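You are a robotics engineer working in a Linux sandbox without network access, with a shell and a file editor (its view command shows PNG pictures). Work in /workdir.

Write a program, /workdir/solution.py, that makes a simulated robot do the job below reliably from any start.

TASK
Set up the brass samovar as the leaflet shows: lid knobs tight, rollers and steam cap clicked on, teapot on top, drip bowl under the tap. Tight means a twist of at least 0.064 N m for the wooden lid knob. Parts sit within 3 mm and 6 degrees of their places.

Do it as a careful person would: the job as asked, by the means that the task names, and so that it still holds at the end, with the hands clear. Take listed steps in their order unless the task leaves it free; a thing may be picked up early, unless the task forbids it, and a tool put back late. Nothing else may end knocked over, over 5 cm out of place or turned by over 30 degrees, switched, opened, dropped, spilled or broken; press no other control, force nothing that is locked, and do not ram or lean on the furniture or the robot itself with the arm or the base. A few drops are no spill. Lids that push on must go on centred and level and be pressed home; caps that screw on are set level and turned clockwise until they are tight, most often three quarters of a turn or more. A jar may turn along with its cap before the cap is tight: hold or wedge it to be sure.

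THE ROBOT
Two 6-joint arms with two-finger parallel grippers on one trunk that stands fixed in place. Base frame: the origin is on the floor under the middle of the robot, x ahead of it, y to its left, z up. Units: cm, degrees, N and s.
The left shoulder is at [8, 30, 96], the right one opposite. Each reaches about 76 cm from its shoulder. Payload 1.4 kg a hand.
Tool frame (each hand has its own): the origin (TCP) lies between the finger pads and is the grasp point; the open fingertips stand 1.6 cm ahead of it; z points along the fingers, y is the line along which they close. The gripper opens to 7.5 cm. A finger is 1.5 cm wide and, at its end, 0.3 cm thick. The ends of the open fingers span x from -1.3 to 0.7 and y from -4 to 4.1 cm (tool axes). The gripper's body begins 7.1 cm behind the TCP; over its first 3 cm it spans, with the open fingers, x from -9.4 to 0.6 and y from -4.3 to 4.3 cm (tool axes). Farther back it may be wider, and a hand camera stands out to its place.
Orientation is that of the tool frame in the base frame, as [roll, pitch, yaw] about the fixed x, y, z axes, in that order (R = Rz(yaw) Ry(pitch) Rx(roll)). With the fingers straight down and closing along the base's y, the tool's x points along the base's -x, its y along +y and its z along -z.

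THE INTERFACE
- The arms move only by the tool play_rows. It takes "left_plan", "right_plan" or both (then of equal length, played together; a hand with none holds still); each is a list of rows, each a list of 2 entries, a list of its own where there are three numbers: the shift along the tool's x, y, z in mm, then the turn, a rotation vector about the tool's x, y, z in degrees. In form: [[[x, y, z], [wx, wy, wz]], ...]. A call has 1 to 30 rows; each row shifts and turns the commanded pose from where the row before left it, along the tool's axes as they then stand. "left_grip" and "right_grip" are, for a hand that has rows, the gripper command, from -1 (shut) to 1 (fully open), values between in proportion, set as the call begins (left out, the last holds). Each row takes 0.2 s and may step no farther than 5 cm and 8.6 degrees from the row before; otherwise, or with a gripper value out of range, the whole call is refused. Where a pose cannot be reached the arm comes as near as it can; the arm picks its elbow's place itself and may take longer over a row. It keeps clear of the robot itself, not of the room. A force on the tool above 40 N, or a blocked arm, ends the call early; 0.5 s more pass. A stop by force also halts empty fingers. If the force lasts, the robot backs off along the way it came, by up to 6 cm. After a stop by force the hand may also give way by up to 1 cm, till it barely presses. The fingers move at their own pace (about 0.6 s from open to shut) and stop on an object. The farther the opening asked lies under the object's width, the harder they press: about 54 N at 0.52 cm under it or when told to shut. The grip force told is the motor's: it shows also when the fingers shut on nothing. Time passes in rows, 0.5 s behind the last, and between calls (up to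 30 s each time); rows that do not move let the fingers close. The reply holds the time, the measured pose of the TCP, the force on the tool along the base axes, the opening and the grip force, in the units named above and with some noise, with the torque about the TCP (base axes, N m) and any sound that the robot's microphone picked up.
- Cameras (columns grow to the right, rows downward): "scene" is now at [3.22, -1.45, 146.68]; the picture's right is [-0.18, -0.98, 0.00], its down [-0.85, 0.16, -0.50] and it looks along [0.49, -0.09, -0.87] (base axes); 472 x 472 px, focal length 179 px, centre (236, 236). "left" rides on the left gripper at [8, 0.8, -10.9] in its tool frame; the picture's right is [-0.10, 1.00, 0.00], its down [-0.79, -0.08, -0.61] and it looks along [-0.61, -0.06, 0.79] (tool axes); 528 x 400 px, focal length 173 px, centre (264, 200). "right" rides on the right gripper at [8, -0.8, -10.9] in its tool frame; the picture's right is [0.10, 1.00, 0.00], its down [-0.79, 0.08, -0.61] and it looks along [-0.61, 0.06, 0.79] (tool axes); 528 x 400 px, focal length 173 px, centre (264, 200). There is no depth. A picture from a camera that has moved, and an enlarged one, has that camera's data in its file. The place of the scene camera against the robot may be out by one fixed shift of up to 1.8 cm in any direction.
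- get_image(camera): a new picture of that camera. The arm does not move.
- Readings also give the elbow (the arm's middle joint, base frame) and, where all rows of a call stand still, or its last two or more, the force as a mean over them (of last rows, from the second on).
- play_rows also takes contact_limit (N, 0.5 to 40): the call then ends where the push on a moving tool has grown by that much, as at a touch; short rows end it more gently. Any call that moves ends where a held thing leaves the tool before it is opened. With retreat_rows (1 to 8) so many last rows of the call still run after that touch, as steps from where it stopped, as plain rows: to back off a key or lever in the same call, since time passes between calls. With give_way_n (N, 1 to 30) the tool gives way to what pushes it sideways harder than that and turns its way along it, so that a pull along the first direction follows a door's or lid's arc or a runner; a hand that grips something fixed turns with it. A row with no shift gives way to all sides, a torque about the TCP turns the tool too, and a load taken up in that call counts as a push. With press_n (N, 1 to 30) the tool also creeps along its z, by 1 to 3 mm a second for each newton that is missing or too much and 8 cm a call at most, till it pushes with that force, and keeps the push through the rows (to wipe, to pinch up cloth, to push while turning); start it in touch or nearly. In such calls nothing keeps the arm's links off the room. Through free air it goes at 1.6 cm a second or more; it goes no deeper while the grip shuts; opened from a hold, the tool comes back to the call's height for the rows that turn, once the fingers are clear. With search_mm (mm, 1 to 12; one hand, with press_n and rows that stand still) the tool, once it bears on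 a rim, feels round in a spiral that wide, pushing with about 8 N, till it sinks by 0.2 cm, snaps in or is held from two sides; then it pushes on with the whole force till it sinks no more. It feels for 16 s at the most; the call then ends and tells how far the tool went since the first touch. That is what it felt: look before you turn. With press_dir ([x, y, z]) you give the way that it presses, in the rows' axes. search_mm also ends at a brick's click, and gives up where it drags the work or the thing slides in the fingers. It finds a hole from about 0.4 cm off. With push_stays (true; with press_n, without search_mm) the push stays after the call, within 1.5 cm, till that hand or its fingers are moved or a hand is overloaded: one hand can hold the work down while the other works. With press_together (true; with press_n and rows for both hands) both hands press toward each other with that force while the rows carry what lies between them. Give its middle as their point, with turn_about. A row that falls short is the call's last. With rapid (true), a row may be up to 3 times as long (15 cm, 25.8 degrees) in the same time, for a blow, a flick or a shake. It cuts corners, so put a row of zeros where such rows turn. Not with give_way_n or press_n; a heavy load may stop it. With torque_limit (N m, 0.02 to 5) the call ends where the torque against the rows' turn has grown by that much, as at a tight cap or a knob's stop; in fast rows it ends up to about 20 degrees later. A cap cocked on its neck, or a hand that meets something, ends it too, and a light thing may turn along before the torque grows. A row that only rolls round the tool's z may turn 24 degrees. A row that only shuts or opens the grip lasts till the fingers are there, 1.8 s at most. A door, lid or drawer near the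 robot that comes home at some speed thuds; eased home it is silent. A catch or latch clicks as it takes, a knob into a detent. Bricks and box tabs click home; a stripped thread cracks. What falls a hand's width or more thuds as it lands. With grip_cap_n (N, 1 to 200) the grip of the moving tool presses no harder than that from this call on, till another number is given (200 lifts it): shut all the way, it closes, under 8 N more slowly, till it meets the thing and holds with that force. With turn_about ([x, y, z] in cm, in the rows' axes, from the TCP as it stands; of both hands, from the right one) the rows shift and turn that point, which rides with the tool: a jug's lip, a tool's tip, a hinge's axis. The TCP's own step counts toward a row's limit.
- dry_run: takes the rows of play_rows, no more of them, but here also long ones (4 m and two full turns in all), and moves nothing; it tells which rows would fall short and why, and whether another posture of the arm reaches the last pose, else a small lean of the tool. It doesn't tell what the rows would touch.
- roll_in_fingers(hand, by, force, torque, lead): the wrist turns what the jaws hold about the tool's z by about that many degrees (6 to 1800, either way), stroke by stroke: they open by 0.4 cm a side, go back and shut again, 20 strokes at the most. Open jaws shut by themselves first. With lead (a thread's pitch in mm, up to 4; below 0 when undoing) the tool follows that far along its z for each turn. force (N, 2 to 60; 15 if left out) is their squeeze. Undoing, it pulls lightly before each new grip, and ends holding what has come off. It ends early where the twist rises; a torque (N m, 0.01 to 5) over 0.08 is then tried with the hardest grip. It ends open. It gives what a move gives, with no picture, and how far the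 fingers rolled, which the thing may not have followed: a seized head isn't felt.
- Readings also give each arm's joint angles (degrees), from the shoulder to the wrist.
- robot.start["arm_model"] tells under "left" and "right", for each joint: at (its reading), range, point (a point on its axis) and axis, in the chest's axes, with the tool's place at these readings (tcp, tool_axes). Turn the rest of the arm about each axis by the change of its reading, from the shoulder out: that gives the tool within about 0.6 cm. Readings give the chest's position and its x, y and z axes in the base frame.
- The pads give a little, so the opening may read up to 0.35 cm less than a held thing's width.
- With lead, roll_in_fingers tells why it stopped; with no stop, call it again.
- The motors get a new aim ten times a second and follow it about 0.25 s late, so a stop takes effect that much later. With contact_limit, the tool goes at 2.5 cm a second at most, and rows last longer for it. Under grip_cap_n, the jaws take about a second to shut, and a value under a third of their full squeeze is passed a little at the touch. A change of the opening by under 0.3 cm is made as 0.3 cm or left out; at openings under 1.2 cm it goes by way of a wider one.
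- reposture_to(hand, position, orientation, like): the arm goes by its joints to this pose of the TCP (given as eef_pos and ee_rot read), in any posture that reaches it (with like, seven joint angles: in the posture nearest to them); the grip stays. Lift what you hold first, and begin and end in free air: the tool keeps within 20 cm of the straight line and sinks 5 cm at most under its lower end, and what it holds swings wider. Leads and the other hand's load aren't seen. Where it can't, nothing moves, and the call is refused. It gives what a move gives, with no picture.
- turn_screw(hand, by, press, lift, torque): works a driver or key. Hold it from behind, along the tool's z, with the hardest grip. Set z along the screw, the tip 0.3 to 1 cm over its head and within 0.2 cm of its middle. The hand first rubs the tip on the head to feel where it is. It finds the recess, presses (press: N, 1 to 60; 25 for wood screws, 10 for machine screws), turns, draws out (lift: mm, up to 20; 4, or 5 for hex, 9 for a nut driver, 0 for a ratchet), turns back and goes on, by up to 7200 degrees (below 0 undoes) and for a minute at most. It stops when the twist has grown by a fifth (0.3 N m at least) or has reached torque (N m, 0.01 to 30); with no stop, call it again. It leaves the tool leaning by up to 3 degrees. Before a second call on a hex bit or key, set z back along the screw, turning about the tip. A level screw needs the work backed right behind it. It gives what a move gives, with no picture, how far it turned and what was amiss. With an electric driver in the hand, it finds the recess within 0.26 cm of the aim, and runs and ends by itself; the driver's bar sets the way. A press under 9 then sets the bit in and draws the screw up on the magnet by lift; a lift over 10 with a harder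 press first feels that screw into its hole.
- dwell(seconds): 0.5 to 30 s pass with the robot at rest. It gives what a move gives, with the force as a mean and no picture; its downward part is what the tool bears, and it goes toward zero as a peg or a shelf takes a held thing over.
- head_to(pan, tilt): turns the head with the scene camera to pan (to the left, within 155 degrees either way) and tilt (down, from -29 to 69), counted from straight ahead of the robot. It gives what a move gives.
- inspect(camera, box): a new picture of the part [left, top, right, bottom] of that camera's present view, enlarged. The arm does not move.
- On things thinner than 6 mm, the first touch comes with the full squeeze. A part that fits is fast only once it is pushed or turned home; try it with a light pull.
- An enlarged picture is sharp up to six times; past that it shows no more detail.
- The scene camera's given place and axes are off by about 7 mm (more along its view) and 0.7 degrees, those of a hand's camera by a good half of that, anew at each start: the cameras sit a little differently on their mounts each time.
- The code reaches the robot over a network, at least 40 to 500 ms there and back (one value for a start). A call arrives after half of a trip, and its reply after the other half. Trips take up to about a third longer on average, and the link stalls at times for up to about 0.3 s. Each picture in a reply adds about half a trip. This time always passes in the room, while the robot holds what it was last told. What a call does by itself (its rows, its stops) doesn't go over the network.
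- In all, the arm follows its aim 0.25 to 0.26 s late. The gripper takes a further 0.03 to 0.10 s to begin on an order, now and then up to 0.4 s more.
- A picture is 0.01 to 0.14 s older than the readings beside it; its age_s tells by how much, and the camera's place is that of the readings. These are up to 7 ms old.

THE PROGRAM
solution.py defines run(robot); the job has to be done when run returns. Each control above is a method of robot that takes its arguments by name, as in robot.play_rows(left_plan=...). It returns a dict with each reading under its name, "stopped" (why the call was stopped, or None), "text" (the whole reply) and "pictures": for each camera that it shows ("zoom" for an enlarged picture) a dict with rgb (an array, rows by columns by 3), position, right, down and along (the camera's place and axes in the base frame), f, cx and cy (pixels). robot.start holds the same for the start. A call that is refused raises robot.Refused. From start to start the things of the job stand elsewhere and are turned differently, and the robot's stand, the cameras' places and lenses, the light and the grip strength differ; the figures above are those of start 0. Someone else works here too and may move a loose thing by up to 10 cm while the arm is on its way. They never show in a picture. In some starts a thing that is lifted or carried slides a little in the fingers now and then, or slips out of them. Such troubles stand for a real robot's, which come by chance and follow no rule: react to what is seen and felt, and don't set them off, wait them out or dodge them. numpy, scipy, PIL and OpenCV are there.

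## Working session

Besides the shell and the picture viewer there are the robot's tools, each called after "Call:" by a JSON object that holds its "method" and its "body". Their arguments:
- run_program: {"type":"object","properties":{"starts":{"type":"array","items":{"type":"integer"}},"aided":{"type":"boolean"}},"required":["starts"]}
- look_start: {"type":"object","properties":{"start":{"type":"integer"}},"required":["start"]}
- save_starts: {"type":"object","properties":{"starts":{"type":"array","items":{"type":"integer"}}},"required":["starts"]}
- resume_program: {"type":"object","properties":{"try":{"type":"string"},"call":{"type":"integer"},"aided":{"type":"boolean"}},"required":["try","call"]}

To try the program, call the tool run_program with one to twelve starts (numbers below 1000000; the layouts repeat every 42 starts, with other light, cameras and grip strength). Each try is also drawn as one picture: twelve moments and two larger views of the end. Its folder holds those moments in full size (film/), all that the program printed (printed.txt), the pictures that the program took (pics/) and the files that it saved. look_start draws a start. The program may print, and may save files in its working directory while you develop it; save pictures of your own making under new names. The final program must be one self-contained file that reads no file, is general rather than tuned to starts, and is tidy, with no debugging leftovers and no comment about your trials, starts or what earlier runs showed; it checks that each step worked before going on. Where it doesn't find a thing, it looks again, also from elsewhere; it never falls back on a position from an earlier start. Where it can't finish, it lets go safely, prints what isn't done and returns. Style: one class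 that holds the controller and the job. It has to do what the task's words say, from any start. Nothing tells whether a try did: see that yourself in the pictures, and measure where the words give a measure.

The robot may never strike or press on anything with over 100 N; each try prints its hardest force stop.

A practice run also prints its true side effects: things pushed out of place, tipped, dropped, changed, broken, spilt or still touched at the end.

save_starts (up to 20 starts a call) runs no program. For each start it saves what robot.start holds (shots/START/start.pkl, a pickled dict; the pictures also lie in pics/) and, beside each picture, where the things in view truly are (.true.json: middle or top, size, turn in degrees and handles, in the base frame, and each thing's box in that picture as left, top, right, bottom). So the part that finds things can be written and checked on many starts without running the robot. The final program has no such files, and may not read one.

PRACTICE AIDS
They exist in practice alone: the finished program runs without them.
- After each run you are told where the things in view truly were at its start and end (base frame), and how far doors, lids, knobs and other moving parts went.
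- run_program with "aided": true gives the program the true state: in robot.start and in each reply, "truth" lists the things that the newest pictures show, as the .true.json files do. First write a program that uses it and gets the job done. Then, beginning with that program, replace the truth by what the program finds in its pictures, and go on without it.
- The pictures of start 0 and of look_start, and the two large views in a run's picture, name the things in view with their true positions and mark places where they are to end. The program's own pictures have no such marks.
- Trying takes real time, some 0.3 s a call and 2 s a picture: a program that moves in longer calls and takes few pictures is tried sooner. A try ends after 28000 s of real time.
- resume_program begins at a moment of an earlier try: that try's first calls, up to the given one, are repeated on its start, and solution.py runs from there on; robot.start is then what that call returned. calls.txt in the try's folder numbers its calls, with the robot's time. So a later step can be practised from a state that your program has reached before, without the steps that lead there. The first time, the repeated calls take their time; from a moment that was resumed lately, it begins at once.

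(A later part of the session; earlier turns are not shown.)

```bash
cd /workdir && wc -l src/*.py && ls
```

```text
  120 src/a_geom.py
  135 src/b_shape.py
  160 src/c_parts.py
  276 src/d_fit.py
  166 src/e_arm.py
   48 src/f_head.py
  131 src/g_see.py
  153 src/h_move.py
  150 src/i_plan.py
  139 src/j_look.py
  386 src/k_job.py
 1864 total
__pycache__
ba.py
cal.py
dev.py
dv.py
g1.py
g2.py
g3.py
kin0.py
lay.py
lg.py
lib.py
m0.py
m1.py
m2.py
m3.py
m4.py
m5.py
mont.py
pics
pm.py
runs
shapes0.py
shots
sl.py
solution.py
src
start0
t1.py
t2.py
t3.py
t4.py
t5.py
t6.py
tmp
tp.py
views.py
vw.py
```

```bash
cd /workdir && cat src/a_geom.py src/c_parts.py
```

```text
"""Sets up a brass samovar as its leaflet shows, with two arms and three cameras.

Every part has a shape model whose edges are fitted to the pictures. That gives the true pose of
the parts and of the hands, which the arms' own readings miss by millimetres and degrees.
Units are cm, degrees and N; poses are 4x4 matrices in the base frame unless told otherwise.
"""
import itertools
from functools import cached_property

import cv2
import numpy as np
from scipy.spatial import ConvexHull, cKDTree
from scipy.spatial.transform import Rotation

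X, Y, Z = np.eye(3)
inv, norm = np.linalg.inv, np.linalg.norm
RANDOM = np.random.default_rng(1)


# ---------------------------------------------------------------- geometry

def unit(v):
    v = np.asarray(v, float)
    return v / (norm(v, axis=-1, keepdims=True) + 1e-12)


def turn(vector):
    """Rotation matrix of a rotation vector in degrees."""
    return cv2.Rodrigues(np.radians(np.asarray(vector, float)))[0]


def rotvec(R):
    return np.degrees(Rotation.from_matrix(R[:3, :3]).as_rotvec())


def pose(position=(0, 0, 0), R=None):
    T = np.eye(4)
    T[:3, 3] = position
    if R is not None:
        T[:3, :3] = R
    return T


def upright(position, yaw=0):
    return pose(position, turn(Z * yaw))


def shifted(T, shift):
    return pose(shift) @ T


def turned(T, vector, pivot):
    R = turn(vector)
    return pose(pivot + R @ (T[:3, 3] - pivot), R @ T[:3, :3])


def apply(T, points):
    return np.asarray(points, float) @ T[:3, :3].T + T[:3, 3]


def heading(v):
    return np.degrees(np.arctan2(v[1], v[0]))


def wrap(angle, period=360):
    return (angle + period / 2) % period - period / 2


def angle_between(a, b):
    return np.degrees(np.arctan2(norm(np.cross(a, b)), np.dot(a, b)))


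def swing(a, b):
    """The smallest rotation vector that takes direction a to b."""
    return unit(np.cross(a, b)) * angle_between(a, b)


def across(axis):
    """Two unit vectors square to the axis and to each other."""
    a = unit(np.cross(axis, X if abs(axis[0]) < 0.8 else Y))
    return a, np.cross(axis, a)


def twist(T):
    return np.r_[T[:3, 3], rotvec(T)]


def untwist(v):
    """The pose, or poses, of a shift and a rotation vector."""
    v = np.asarray(v, float)
    T = np.tile(np.eye(4), v.shape[:-1] + (1, 1))
    T[..., :3, 3] = v[..., :3]
    T[..., :3, :3] = Rotation.from_rotvec(np.radians(v[..., 3:])).as_matrix()
    return T


def adjoint(T):
    """Takes a small twist in the axes of T to the parent's axes."""
    R, A = T[:3, :3], np.zeros((6, 6))
    A[:3, :3] = A[3:, 3:] = R
    A[:3, 3:] = np.radians(np.cross(T[:3, 3], R.T).T)
    return A


def spins(angles):
    return untwist(np.outer(angles, np.r_[0, 0, 0, Z]))


def box_distance(points, low, high):
    beyond = np.maximum(np.subtract(low, points), np.subtract(points, high))
    return norm(np.maximum(beyond, 0), axis=-1) + np.minimum(beyond.max(-1), 0)


def first(items):
    return items[0]


def camera_pose(picture):
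    U, _, V = np.linalg.svd(np.c_[picture['right'], picture['down'], picture['along']])
    return pose(picture['position'], U @ V)


# ---------------------------------------------------------------- the things of the job
# A part's origin is the middle of its foot. The samovar's tap and the lid's vent point along -x.

def samovar_shape():
    shape = Shape(0.3).box((-5.42, 5.42), (-5.42, 5.42), (1.3, 1.9))
    shape.lathe([(4.4, 1.9), (4.4, 2.58), (2.78, 3.24), (2.78, 5.28), (2.95, 5.84), (5.22, 6.66), (6.55, 8.49),
                 (6.76, 12.04), (6.58, 15.35), (6.12, 16.86), (6.53, 17.13), (6.53, 17.23), (5.92, 17.23), (5.92, 9),
                 (2.18, 9), (2.18, 20.5), (1.88, 20.64), (1.81, 20.64), (1.81, 9)])
    for sx, sy in itertools.product((-1, 1), repeat=2):
        xs = (2.61 * sx, 3.05 * sx)
        shape.box(xs, (5.6 * sy, 10.08 * sy), (14.11, 14.67))
        shape.box(xs, (9.73 * sy, 10.08 * sy), (14.67, 15.37)).box(xs, (8.73 * sy, 9.08 * sy), (14.67, 15.37))
    shape.lathe([(0, 6.86), (0.72, 6.86), (1.08, 7.3), (1.08, 9.64), (0.65, 9.64), (0.65, 7.4)], (-9.82, 0, 0))
    shape.tube([(-6, 0, 8.22), (-9.2, 0, 8.22)], 0.62)
    return shape.tube([(-10.8, 0, 8.22), (-12.02, 0, 8.22), (-12.4, 0, 7.57), (-12.87, 0, 6.06)], 0.47)


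def lid_shape():
    shape = Shape(0.25).lathe([(5.4, 0), (5.64, 0), (5.64, 0.5), (6.6, 0.5), (6.6, 0.8), (4.5, 1.1), (2.7, 1.3),
                               (2.7, 2.21), (2.59, 2.44), (2.27, 2.44), (2.27, 0.6), (5.4, 0.6)])
    shape.spacing = 0.13
    for y in (-4.61, 4.61):
        shape.lathe([(0.23, 1.1), (0.23, 1.96), (0.16, 2.06), (0, 2.06)], (0, y, 0))
    return shape.lathe([(0.4, 1.1), (0.4, 1.75), (0.32, 1.87), (0, 1.87)], (-4.63, 0, 0))


def key_shape():
    shape = Shape(0.15).lathe([(0, 0), (0.34, 0), (0.47, 0.27), (0.47, 2.1), (0.84, 2.1), (0.84, 2.29), (0.36, 2.53),
                               (0.25, 3.4), (0, 3.4)])
    a = np.arange(13) * np.pi / 6
    for y, z in ((-0.92, 4.07), (0.92, 4.07), (0, 5.2)):
        shape.tube(np.c_[0 * a, y + 0.7 * np.cos(a), z + 0.7 * np.sin(a)], 0.21)
    return shape


def teapot_shape():
    shape = Shape(0.25).lathe([(0, 0), (2.65, 0), (2.65, 0.62), (3.9, 1.8), (4.33, 2.98), (3.7, 5.07), (2.3, 5.98),
                               (2.52, 6.58), (2.56, 6.8), (2.2, 6.8), (2.1, 6.1), (3.8, 3), (0, 0.5)])
    handle = (3.25, 5.09), (5.3, 5.61), (6.32, 5.48), (7.08, 4.02), (6.26, 3.13), (4.22, 2.16)
    shape.tube([(0, -y, z) for y, z in handle], 0.4)
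    return shape.tube([(0, 3.86, 2.41), (0, 5.43, 3.5), (0, 6.07, 5.32), (0, 7.32, 6.66)], 0.56)


def cutting_board_shape():
    shape = Shape(0.5).box((-9.95, 9.95), (-13.95, 13.95), (0.05, 0.92)).box((-8, -3), (9.85, 12.65), (1, 1.4))
    shape.spacing = 0.25
    return shape.lathe([(1.3, 1.4), (1.3, 2.6), (0.6, 2.6), (0.6, 1.4)], (-5.5, 11.25, 0))


# A finger's cross-sections in the tool frame: z, from x, to x, from y, to y.
FINGER_SECTIONS = np.array([(-5, -7.78, 0.58, 0.29, 2.28), (-3.2, -4.84, 0.56, 0.21, 1.54), (-1.3, -2.91, 0.54, 0, 0.75),
                            (1.15, -1.02, 0.55, 0, 0.28), (1.6, -0.5, 0.47, 0, 0.26)])


def finger_spheres():
    spheres = []
    for z in (1.46, 1.1, 0.6, 0, -0.7, -1.5, -2.5, -3.7, -5.1):
        x0, x1, y0, y1 = (np.interp(z, FINGER_SECTIONS[:, 0], column) for column in FINGER_SECTIONS.T[1:])
        r = (y1 - y0) / 2
        spheres += [(x, y0 + r, z, r) for x in np.linspace(x0 + r, x1 - r, 5)]
    return np.array(spheres)


def finger_shape(side):
    shape = Shape(0.2)
    for pair in zip(FINGER_SECTIONS, FINGER_SECTIONS[1:]):
        shape.block([(x, side * y, s[0]) for s in pair for x in s[1:3] for y in s[3:]])
    c = shape.creases
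    shape.creases = c[((abs(c[:, 5]) > 0.1) | (c[:, 2] > 1.59)) & (c[:, 12] > 0)]
    return shape


SAMOVAR, CUTTING_BOARD = samovar_shape(), cutting_board_shape()
BOARD_HALF = np.array([10, 14])
GREEN_BOARD = Shape(0.5).box((-9.92, 9.92), (-13.92, 13.92), (0.05, 0.92))
TABLE_SIZE, TABLE_HEIGHT = np.array([80.0, 121.6]), 74.0
TABLE = Shape(1.5).box((0, TABLE_SIZE[0]), (-TABLE_SIZE[1] / 2, TABLE_SIZE[1] / 2), (-3, -0.12))
LEAFLET = Shape(1).block([(x, y, z) for x, z in ((0, 0), (15.3, 26.5), (19.3, 0)) for y in (-21, 21)])
FINGERS = finger_shape(-1), finger_shape(1)
PALM = Shape(3).box((-10, 1), (-6.2, 6.2), (-9.3, -5), False).box((-7.4, -1.4), (-3, 3), (-21, -9), False)
FOREARM = Shape(5).block([(x, y, z + k) for x, z in ((-3, 0), (27, 6)) for y in (-4, 4) for k in (-4, 4)], False)
WRIST = Shape(5).box((0, 11), (-3.5, 3.5), (-3.5, 10), False)


class Grip:
    """A way to pinch a part: where, along which line, how wide it is there and how far up the fingers."""

    def __init__(self, middle, closing, width, depth=1.1, spare=1.5, cost=0.0):
        self.middle, self.closing, self.width = np.array(middle, float), closing, width
        self.depth, self.opening, self.cost = depth, min(width + spare, 7.5), cost

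    def tool(self, pitch, side):
        """The tool's pose in the part's frame, leaning by the pitch from the part's axis."""
        y = side * self.closing
        R = turn(-pitch * y) @ np.c_[np.cross(y, -Z), y, -Z]
        return pose(self.middle, R) @ pose((0.03, 0, -self.depth))


class Kind:
    """A kind of part.

    rests are the tilts at which it can lie. period is the turn about its axis that leaves it the
    same (0: any). A hold is a grip with a pose of the tool; twins are moves that leave the part the same.
    """

    def __init__(self, name, colour, shape, grips, rests=(0,), period=0, reversible=False, weight=0.0):
        self.name, self.colour, self.shape, self.weight = name, colour, shape, weight
        self.lead = shape.middle if reversible else np.zeros(3)
        self.rests, self.period, self.reversible = rests, period, reversible
        self.twins = spins(np.arange(0, 360, period or 15))
        if reversible:
            self.twins = np.vstack([self.twins, turned(np.eye(4), 180 * X, shape.middle) @ self.twins])
        pitches = np.arange(-180, 180, 7.5) if len(rests) > 1 else np.arange(-30, 91, 5) + rests[0]
        holds = [(grip, spin @ grip.tool(pitch, side)) for grip in grips for pitch in pitches
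                 for spin in spins(np.arange(0, 360, 15) if period == 360 else [0])
                 for side in ((1, -1) if grip.middle[:2].any() else (1,))]
        self.grips, self.tools = [grip for grip, _ in holds], np.array([tool for _, tool in holds])

    def resting(self, tilt, yaw):
        """Its pose at rest, with its middle over the origin."""
        R = turn(Z * yaw) @ turn(Y * tilt)
        return pose((R @ -self.shape.middle) * [1, 1, 0] - Z * (self.shape.cloud @ R[2]).min(), R)

    def yaws(self, tilt, step):
        """The turns that make it look different at this tilt."""
        return np.arange(0, (self.period or 1) if tilt % 180 == 0 else 180 if self.reversible else 360, step)


def lathe(spacing, *profile):
    return Shape(spacing).lathe(profile)


ROLLER = Kind('handle roller', 'wood', lathe(
    0.15, (0, 0), (0.22, 0), (0.22, 0.6), (0.68, 0.6), (0.85, 1.7), (0.85, 4.6), (0.68, 5.7), (0.22, 5.7),
    (0.22, 6.3), (0, 6.3)), [Grip((0, 0, 3.15), Y, 1.7, 1.15)], rests=(90,), reversible=True)
KEY = Kind('tap key', 'brass', key_shape(), [Grip((0, 0, 4.6), X, 0.42, 0.6, 2), Grip((0, 0, 4.07), Y, 3.66, 0.4, cost=0.7),
                                              Grip((0, 0, 4.07), Y, 3.66, 1.25, cost=2)], rests=(0, 99), period=180)
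LID = Kind('ring lid', 'brass', lid_shape(), [Grip((0, 0, 2.15), Y, 5.4)], period=360)
KNOB = Kind('lid knob', 'wood', lathe(
    0.1, (0.25, 0), (0.77, 0), (0.77, 0.29), (0.56, 0.5), (0.98, 0.85), (1.1, 1.83), (0.85, 2.27), (0, 2.42)),
    [Grip((0, 0, 1.5), Y, 2.15, spare=1)], rests=(0, 87, 180))
TURNING = Grip((0, 0, 1.7), Y, 2.15, 0.85, 0.65)
STEAM_CAP = Kind('steam cap', 'brass', lathe(0.1, (0.4, 0), (0.75, 0), (0.75, 1), (0.52, 1.39), (0, 1.5)),
                 [Grip((0, 0, 0.9), Y, 1.5)], rests=(0, 90))
FLUE_CAP = Kind('flue cap', 'brass', lathe(
    0.13, (0, 0), (1.65, 0), (1.65, 0.6), (2.26, 0.6), (2.26, 0.85), (1.25, 1.15), (0.4, 1.4), (0.4, 1.62), (0.77, 1.65),
    (0.77, 2.22), (0.55, 2.44), (0, 2.5)), [Grip((0, 0, 2.15), Y, 1.55)])
CROWN = Kind('crown', 'brass', lathe(
    0.25, (2.75, 0), (2.96, 0), (2.96, 4.46), (3.68, 5.21), (3.68, 6), (3.33, 6), (3.33, 5.34), (2.75, 5.34), (2.75, 0)),
    [Grip((3.5, 0, 6.15), X, 0.37, spare=1.3)])
TEAPOT = Kind('teapot', 'china', teapot_shape(), [Grip((0, 0, 6.7), Y, 5.1)], period=360)
TEAPOT_LID = Kind('teapot lid', 'china', lathe(
    0.13, (0, 0), (2, 0), (2, 0.6), (2.62, 0.6), (2.62, 0.78), (1.31, 1.32), (0.41, 1.46), (0.41, 1.85), (0.71, 1.9),
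    (0.71, 2.53), (0.5, 2.72), (0, 2.8)), [Grip((0, 0, 2.3), Y, 1.42)])
BOWL = Kind('drip bowl', 'brass', lathe(
    0.2, (0, 0), (1.7, 0), (1.7, 0.25), (2.67, 1.45), (2.9, 3), (2.71, 3), (2.47, 1.5), (1.5, 0.35), (0, 0.35)),
    [Grip((0, 0, 2.6), Y, 5.8), Grip((2.78, 0, 2.8), X, 0.2, cost=0.5)])
KINDS = (LID, TEAPOT, CROWN, BOWL, TEAPOT_LID, FLUE_CAP, ROLLER, ROLLER, KEY, KNOB, KNOB, STEAM_CAP)
```

```bash
cd /workdir && cat src/k_job.py
```

```text
    # ------------------------------------------------------------ handling parts

    def sight(self, arm, part):
        """Fits a loose part and the hand near it to a new picture."""
        picture = self.picture(arm, part.middle, part.shape.reach + 1.5)
        view, start = picture.cut(part.middle, 2 * part.shape.reach + 3, [part]), part.T
        search([view], part, self.resting_doubt(part, 0.25, 3), (0.15, 0.08), 800)
        if view.score(part) < 0.3 and not self.aloft(part):
            self.recognise([picture], part)
            start = part.T
        self.observe([picture], {part: self.resting_doubt(part, 0.3, 4)}, (0.12, 0.08, 0.05), {part: start})
        if view.score(part) < 0.22:
            self.refute(part)
        return picture

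    def pick(self, arm, part, grip, tool):
        """Takes a loose part and lifts it."""
        hold, planned = inv(part.T) @ tool, part.T
        self.park(self.other(arm))
        self.travel(arm, shifted(tool, LIFT * Z), grip.opening)
        self.register(arm)
        for height in (2, 0.1):
            self.sight(arm, part)
            if not part.kind.period:
                part.T = min(part.T @ part.kind.twins, key=lambda T: norm(rotvec(T @ inv(planned))))
            if norm(apply(part.T, grip.middle) - apply(planned, grip.middle)) > 1.5 or norm(rotvec(part.T @ inv(planned))) > 20:
                raise Failed(f'the {part.kind.name} has moved')
            self.follow(arm, [arm.reach(shifted(part.T @ hold, height * Z))], 0.8)
        self.settle(arm, part.T @ hold, within=0.18)
        self.grip(arm, 0)
        if abs(arm.width - grip.width) > 0.5 or arm.width < 0.05:
            self.grip(arm, grip.opening)
            self.parts.remove(part)
            raise Failed(f'the fingers missed the {part.kind.name}')
        part.attach(arm.hand)
        part.T[1, 3] -= apply(part.T, grip.middle)[1]
        part.held, arm.held, arm.load, arm.hold, arm.grasp = True, part, part.kind.weight, grip, part.T
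        self.back_off(arm, LIFT * Z)
        self.check_hold(arm)

    def lose(self, arm):
        """Takes note that the held part has slipped out."""
        self.parts.remove(arm.held)
        arm.held, arm.load = None, 0.0

    def hold_doubt(self, arm, scale=1.0):
        """How far a held part's pose may be off: it slides on the pads and swings between them."""
        A = inv(adjoint(arm.held.T)) @ adjoint(pose(Z * arm.hold.depth))
        return A @ np.diag((scale * np.array([0.2, 0.06, 0.2, 3, 5, 3])) ** 2) @ A.T

    def check_hold(self, arm):
        """Sees how the part lies in the fingers."""
        part, found = arm.held, []
        if arm.width < 0.05:
            self.lose(arm)
            raise Failed(f'the {part.kind.name} has slipped out')
        view = self.picture(arm, part.middle, part.shape.reach + 1).cut(part.middle, 2 * part.shape.reach + 3, [part])
        for scale in (1, 2.5):
            part.T = arm.grasp
            search([view], part, self.hold_doubt(arm, scale), (0.2, 0.12, 0.06), int(1500 * scale))
            fit([view], {part: self.hold_doubt(arm, scale)}, (0.1, 0.05), {part: arm.grasp})
            found.append((view.score(part) - 0.06 * scale, part.T))
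            if found[0][0] > 0.35:
                break
        part.T = max(found, key=first)[1]
        return view

    def release(self, arm, *away):
        """Lets go of the held part and backs off."""
        part, arm.load = arm.held, 0.0
        self.bear(arm)
        part.attach(None)
        part.held, arm.held = False, None
        self.grip(arm, arm.hold.opening)
        self.back_off(arm, *away)

    def put_down(self, arm, stop):
        """Stands the held part on the table for a new grip."""
        part = arm.held
        stop = self.best_twin(arm, stop, [LIFT * Z])
        self.travel(arm, shifted(stop, LIFT * Z) @ inv(part.T))
        self.register(arm)
        self.check_hold(arm)
        tip = apply(part.T, part.shape.middle)
        self.settle(arm, shifted(stop, 0.6 * Z) @ inv(part.T), tip)
        self.lower(arm, shifted(stop, -0.15 * Z) @ inv(part.T), tip)
        self.release(arm, LIFT * Z)
        part.T = shifted(stop, (part.middle - apply(stop, part.shape.middle)) * [1, 1, 0])
        self.sight(arm, part)

    def twin_costs(self, arm, T, offsets):
        """The cost of bringing what the arm holds to each of the poses that look like T."""
        tools = T @ arm.held.kind.twins @ inv(arm.held.T)
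        costs = self.reach_costs(arm, tools, np.full(len(tools), arm.hold.opening), offsets, self.obstacles(), 0.3)
        return costs + 0.5 * (1 + tools[:, 2, 2]) + tools[:, 2, 1] ** 2

    def best_twin(self, arm, T, offsets):
        costs = self.twin_costs(arm, T, offsets)
        if not np.isfinite(costs.min()):
            raise Failed(f'the {arm.held.kind.name} lies badly in the fingers')
        return T @ arm.held.kind.twins[costs.argmin()]

    def fetch(self, seat):
        """Brings a part for the seat into a hand that can set it, and returns that arm."""
        for arm in self.arms:
            if arm.held and arm.held.kind is seat.kind:
                return arm
        loose = [part for part in self.parts if part.kind is seat.kind and not part.set]
        if not loose:
            raise Failed(f'no {seat.kind.name} is in sight')
        loose = [part for part in loose if self.aloft(part)] or loose
        (cost, arm, grip, tool, stop), part = min(((self.plan(part, seat), part) for part in loose), key=lambda p: p[0][0])
        if not part.examined:
            self.park(self.other(arm))
            self.examine(arm, part)
        for _ in range(4):
            cost, arm, grip, tool, stop = self.plan(part, seat)
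            if not np.isfinite(cost):
                break
            self.pick(arm, part, grip, tool)
            if stop is None:
                return arm
            self.put_down(arm, stop)
        raise Failed(f'no grip brings the {seat.name} to its place')

    # ------------------------------------------------------------ setting parts

    def watch(self, arm, seat):
        """Measures the held part against its seat, from its own hand and from the other."""
        part, carrier = arm.held, self.carrier(seat)
        focus = (part.middle + apply(self.goal(seat), part.shape.middle)) / 2
        pictures = self.views(focus, part.shape.reach + 2.5)
        free = {part: self.hold_doubt(arm, 0.7)}
        if carrier is not self.samovar:
            free[carrier] = [0.05, 0.05, 0.03, 0.3, 0.3, 1]
        self.observe(pictures, free)
        arm.grasp = part.T
        return pictures

    def present(self, arm, seat):
        """Brings the held part before its seat, and the other hand to look on."""
        part, other = arm.held, self.other(arm)
        way = seat.way @ self.samovar.T[:3, :3].T
        goal = self.best_twin(arm, self.goal(seat), way)
        self.travel(arm, shifted(goal, way[0]) @ inv(part.T))
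        self.register(arm)
        self.check_hold(arm)
        probes = apply(part.world, part.shape.surface[::20])
        probes = np.vstack([probes, probes - way[0] + seat.rims[-1] / 2 * Z])
        self.travel(other, self.viewpoint(other, probes, (8, 42), (20, 32), part.middle - arm.camera.world[:3, 3]), pace=4)
        self.register(other)
        arm.twin = inv(self.goal(seat)) @ goal
        self.watch(arm, seat)

    def seat_tool(self, arm, seat, height):
        """The tool's pose that holds the part so high over its seat, and the part's lead in the tool's axes."""
        part = arm.held
        return shifted(self.goal(seat) @ arm.twin, height * Z) @ inv(part.T), apply(part.T, part.kind.lead)

    def seat_offset(self, part, seat):
        """How far the part's lead is from its place."""
        return apply(part.world, part.kind.lead) - apply(self.goal(seat), part.kind.lead)

    def snapped(self):
        return 'snap' in self.heard or 'click' in self.heard

    def enter(self, arm, seat, rim, stray):
        """Aims the held part, off by the stray, and lowers it past a rim; tells whether it went in."""
        kind = seat.kind
        leeway = (10, 2, 0.4) if kind.reversible else (1.2, 1.2, 1.2 if kind.period else 10)
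        self.settle(arm, *self.seat_tool(arm, seat, rim + HOVER), 0.35)
        for _ in range(3):
            self.watch(arm, seat)
            tool, tip = self.seat_tool(arm, seat, rim)
            if not self.aim(arm, shifted(tool, stray), tip, leeway):
                break
        height = max(rim - 1, 0)
        self.lower(arm, *self.seat_tool(arm, seat, height))
        return self.snapped() or self.seat_offset(arm.held, seat)[2] < max(height, seat.proud) + 0.25

    def insert(self, arm, seat):
        """Brings the held part down to its seat; where it lands on a rim, it is lifted and aimed again."""
        self.heard = ''
        for offset in seat.way[1:] @ self.samovar.T[:3, :3].T:
            self.follow(arm, [arm.reach(shifted(self.seat_tool(arm, seat, 0)[0], offset))], 1)
        for rim in seat.rims:
            strays = (0.03 * k * turn(Z * 137 * k)[0] for k in range(8))
            if not any(self.enter(arm, seat, rim, stray) for stray in strays):
                raise Failed(f'the {seat.name} does not go in')
        for push in (2, 4, 6):
            if push == 2 or self.seat_offset(arm.held, seat)[2] > seat.proud + 0.15:
                self.follow(arm, [arm.reach(self.seat_tool(arm, seat, 0)[0])], 0.7, push=-push * Z, lead=0.5, free=False)
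        self.bear(arm, -0.5 * Z)
        self.watch(arm, seat)

    def holds_fast(self, arm):
        """Tries the held part with a light pull."""
        height = arm.hand.T[2, 3]
        self.follow(arm, [arm.q - np.eye(6)[1] * 0.9], 0.5, lead=1.3, free=False)
        rise = arm.hand.T[2, 3] - height
        self.follow(arm, [arm.q + np.eye(6)[1] * 1.1 * rise], 0.5, free=False)
        return rise < 0.4

    def click(self, arm, seat):
        """Presses the held part ever harder until it catches. The push leans to the samovar's foot, lest that tip."""
        way = unit((self.samovar.T[:3, 3] - arm.held.middle) * [0.5, 0.5, 1])
        try:
            for push in range(4, 33, 2):
                if not self.snapped():
                    self.bear(arm, push * way)
        except Failed:
            if not arm.held:
                raise
        self.bear(arm)
        if not self.snapped() and not self.holds_fast(arm):
            raise Failed(f'the {seat.name} does not click')

    def misfit(self, part, seat):
        """How far a part is off its seat: sideways and upward in cm, in tilt and in turn in degrees."""
        goal, kind = self.goal(seat), part.kind
        tilt = angle_between(part.world[:3, 2], goal[:3, 2])
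        yaw = wrap(heading((inv(goal) @ part.world)[:3, 0]), kind.period) if kind.period else 0
        shift = part.middle - apply(goal, part.shape.middle)
        return np.array([norm(shift[:2]), abs(shift[2]), min(tilt, 180 - tilt) if kind.reversible else tilt, abs(yaw)])

    def sits(self, part, seat):
        """Looks at a part that has been let go on its seat, and tells whether it sits right."""
        self.track_samovar()
        pictures = self.views(part.middle, part.shape.reach + 2.5) + [self.picture(None, part.middle, part.shape.reach + 2.5)]
        self.observe(pictures, {part: doubt_about(part, [0.15] * 3, [2, 2, 3])})
        seen = max(picture.support(part)[0] for picture in pictures) > 0.25
        return seen and (self.misfit(part, seat) < seat.limits).all()

    def set_part(self, seat):
        arm = self.fetch(seat)
        part = arm.held
        self.present(arm, seat)
        self.insert(arm, seat)
        if seat.fixing == 'click':
            self.click(arm, seat)
        self.release(arm, *([LIFT * Z] if len(seat.way) == 1 else [2.5 * Z - X, 2.5 * Z - 6 * X]))
        part.attach(self.carrier(seat))
        part.set, part.fast = seat, seat.fixing != 'screw'
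        if not self.sits(part, seat):
            self.unset(part)

    def unset(self, part):
        name, part.set = part.set.name, None
        part.attach(None)
        raise Failed(f'the {name} does not sit right')

    # ------------------------------------------------------------ screwing

    def screw(self, arm, knob, tools):
        """Turns a knob, stroke by stroke, until it is tight.

        The joints' friction hides so small a twist. But a tight knob takes the loose lid along, and with it
        the hand, against the arm's springiness: TIGHT_DRAG of that takes over twice the twist that is asked.
        To and from the lid's axis the knob cannot give, so there the hand's path gives way to it.
        """
        tip, last = Z * TURNING.depth, len(tools) - 1
        outward, place = unit((knob.middle - knob.parent.middle) * [1, 1, 0]), apply(tools[0], tip)
        onward, give = np.cross(outward, Z), np.zeros(len(tools))

        def arc(steps):
            return np.array([arm.as_readings(arm.reach(shifted(tools[k], give[k] * outward))) for k in steps])

        def opening(steps):
            return TURNING.opening + 0.9 * (abs(tools[steps, :3, 1] @ onward).min() > 0.65)

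        self.park(self.other(arm))
        step = int(abs(tools[:, :3, 1] @ onward).argmax())
        self.travel(arm, shifted(tools[step], 2.5 * Z), opening([step]))
        self.register(arm)
        self.follow(arm, [arm.reach(tools[step])], 0.8)
        for stroke in range(28):
            for steps in (np.arange(step, last // 2 - 1, -1), np.arange(min(step, last // 2), -1, -1)):
                if len(steps) > 1:
                    if abs(arm.width - opening(steps)) > 0.3:
                        self.grip(arm, opening(steps))
                    self.drive(arm, arc(steps))
            self.settle(arm, shifted(tools[0], give[0] * outward), tip)
            self.grip(arm, 0, 14 + max(stroke - 14, 0))
            step = drag = 0
            while abs(arm.width - TURNING.width) < 0.4:
                error = apply(arm.hand.T, tip) - place
                give[step:] += 0.6 * (np.clip(error @ outward, -0.6, 0.6) - give[step])
                drag = error @ onward
                if step == last or drag >= TIGHT_DRAG:
                    break
                steps = np.arange(step, min(step + (4 if drag < 0.45 else 2), last) + 1)
                self.drive(arm, arc(steps), push=-0.7 * Z)
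                step = steps[-1]
            if step < last or drag >= TIGHT_DRAG:
                break
        self.bear(arm)
        self.let_go_of_knob(arm)
        return drag

    def let_go_of_knob(self, arm):
        self.grip(arm, TURNING.opening + 0.2)
        self.back_off(arm, 2.5 * Z - 2 * arm.hand.T[:3, 2])

    def lid_turn(self, lid):
        """Measures by how many degrees the lid has turned from its place."""
        self.track_samovar()
        pictures = self.views(lid.middle + Z, 8) + [self.picture(None, lid.middle + Z, 8)]
        self.observe(pictures, {}, (0.2, 0.1))
        snap(pictures, lid, grid_moves(lid.world, (0, 0, 0, 0, 0, 35), (1, 1, 1, 1, 1, 1)), 0.15)
        self.observe(pictures, {lid: [0.05, 0.05, 0.03, 0.3, 0.3, 2]})
        return heading(lid.T[:3, 0])

    def best_stroke(self, knob):
        (_, tools), arm = max(((self.stroke(arm, knob), arm) for arm in self.arms), key=lambda option: option[0][0])
        if len(tools) < 7:
            raise Failed(f'there is no room to turn the {knob.set.name}')
        return arm, tools

    def straighten(self, knob):
        """Turns the lid back to its place by a knob, between jaws that close along the knob's way."""
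        lid, tip = knob.parent, Z * TURNING.depth
        for _ in range(5):
            error, start, turned_lid = self.lid_turn(lid), knob.middle, lid.T
            if abs(error) < 2:
                return
            try:
                lid.T = lid.T @ upright((0, 0, 0), -error)
                arm, tools = self.best_stroke(knob)
                tool = min(tools, key=lambda T: abs(T[:3, 1] @ (knob.middle - lid.middle)))
                near = shifted(tool, start - knob.middle)
            finally:
                straight_lid, lid.T = lid.T, turned_lid
            self.travel(arm, shifted(near, 2.5 * Z), 3.8)
            self.register(arm)
            self.follow(arm, [arm.reach(near), arm.reach(tool)], 0.6)
            self.settle(arm, tool, tip, 0.15)
            self.grip(arm, 0, 4)
            lid.T = straight_lid
            self.let_go_of_knob(arm)
        raise Failed('the ring lid does not turn to its place')

    def tighten(self, knob):
        """Screws a knob down. It counts as tight once it is seen to have sunk and to have taken the lid along."""
        seat, lid = knob.set, knob.parent
        before = self.lid_turn(lid)
        if abs(before) > 5:
            self.straighten(knob)
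            before = heading(lid.T[:3, 0])
        arm, tools = self.best_stroke(knob)
        drag = self.screw(arm, knob, tools)
        knob.T = seat.T
        lid.T = lid.T @ upright((0, 0, 0), -np.degrees(drag / 4.6))
        along = before - self.lid_turn(lid)
        if drag < TIGHT_DRAG or along < 7:
            raise Failed(f'the {seat.name} is not tight yet')
        self.straighten(knob)
        knob.fast = self.sits(knob, seat) and self.seat_offset(knob, seat)[2] < 0.17

    # ------------------------------------------------------------ the job

    def begin(self):
        """Parks the arms, finds what is on the table and learns the errors of arms and cameras."""
        self.take(self.robot.start)
        for arm in self.arms:
            arm.camera.T = inv(arm.links(arm.readings)[6]) @ camera_pose(self.robot.start['pictures'][arm.name])
            self.resync(arm)
            self.follow(arm, [arm.PARKED], 4, 7.5)
        self.take(self.robot.head_to(pan=0, tilt=56))
        picture = self.mosaic()
        self.find_fixtures(picture)
        for arm in self.arms:
            self.calibrate(arm)
            self.park(arm)
        self.find_parts(picture)

    def seated(self, seat):
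        return next((part for part in self.parts if part.set is seat), None)

    def do_step(self, seat):
        if not self.seated(seat):
            self.set_part(seat)
        if not self.seated(seat).fast:
            self.tighten(self.seated(seat))
        if seat.kind is STEAM_CAP:
            self.straighten(self.seated(SEATS[4]))
```

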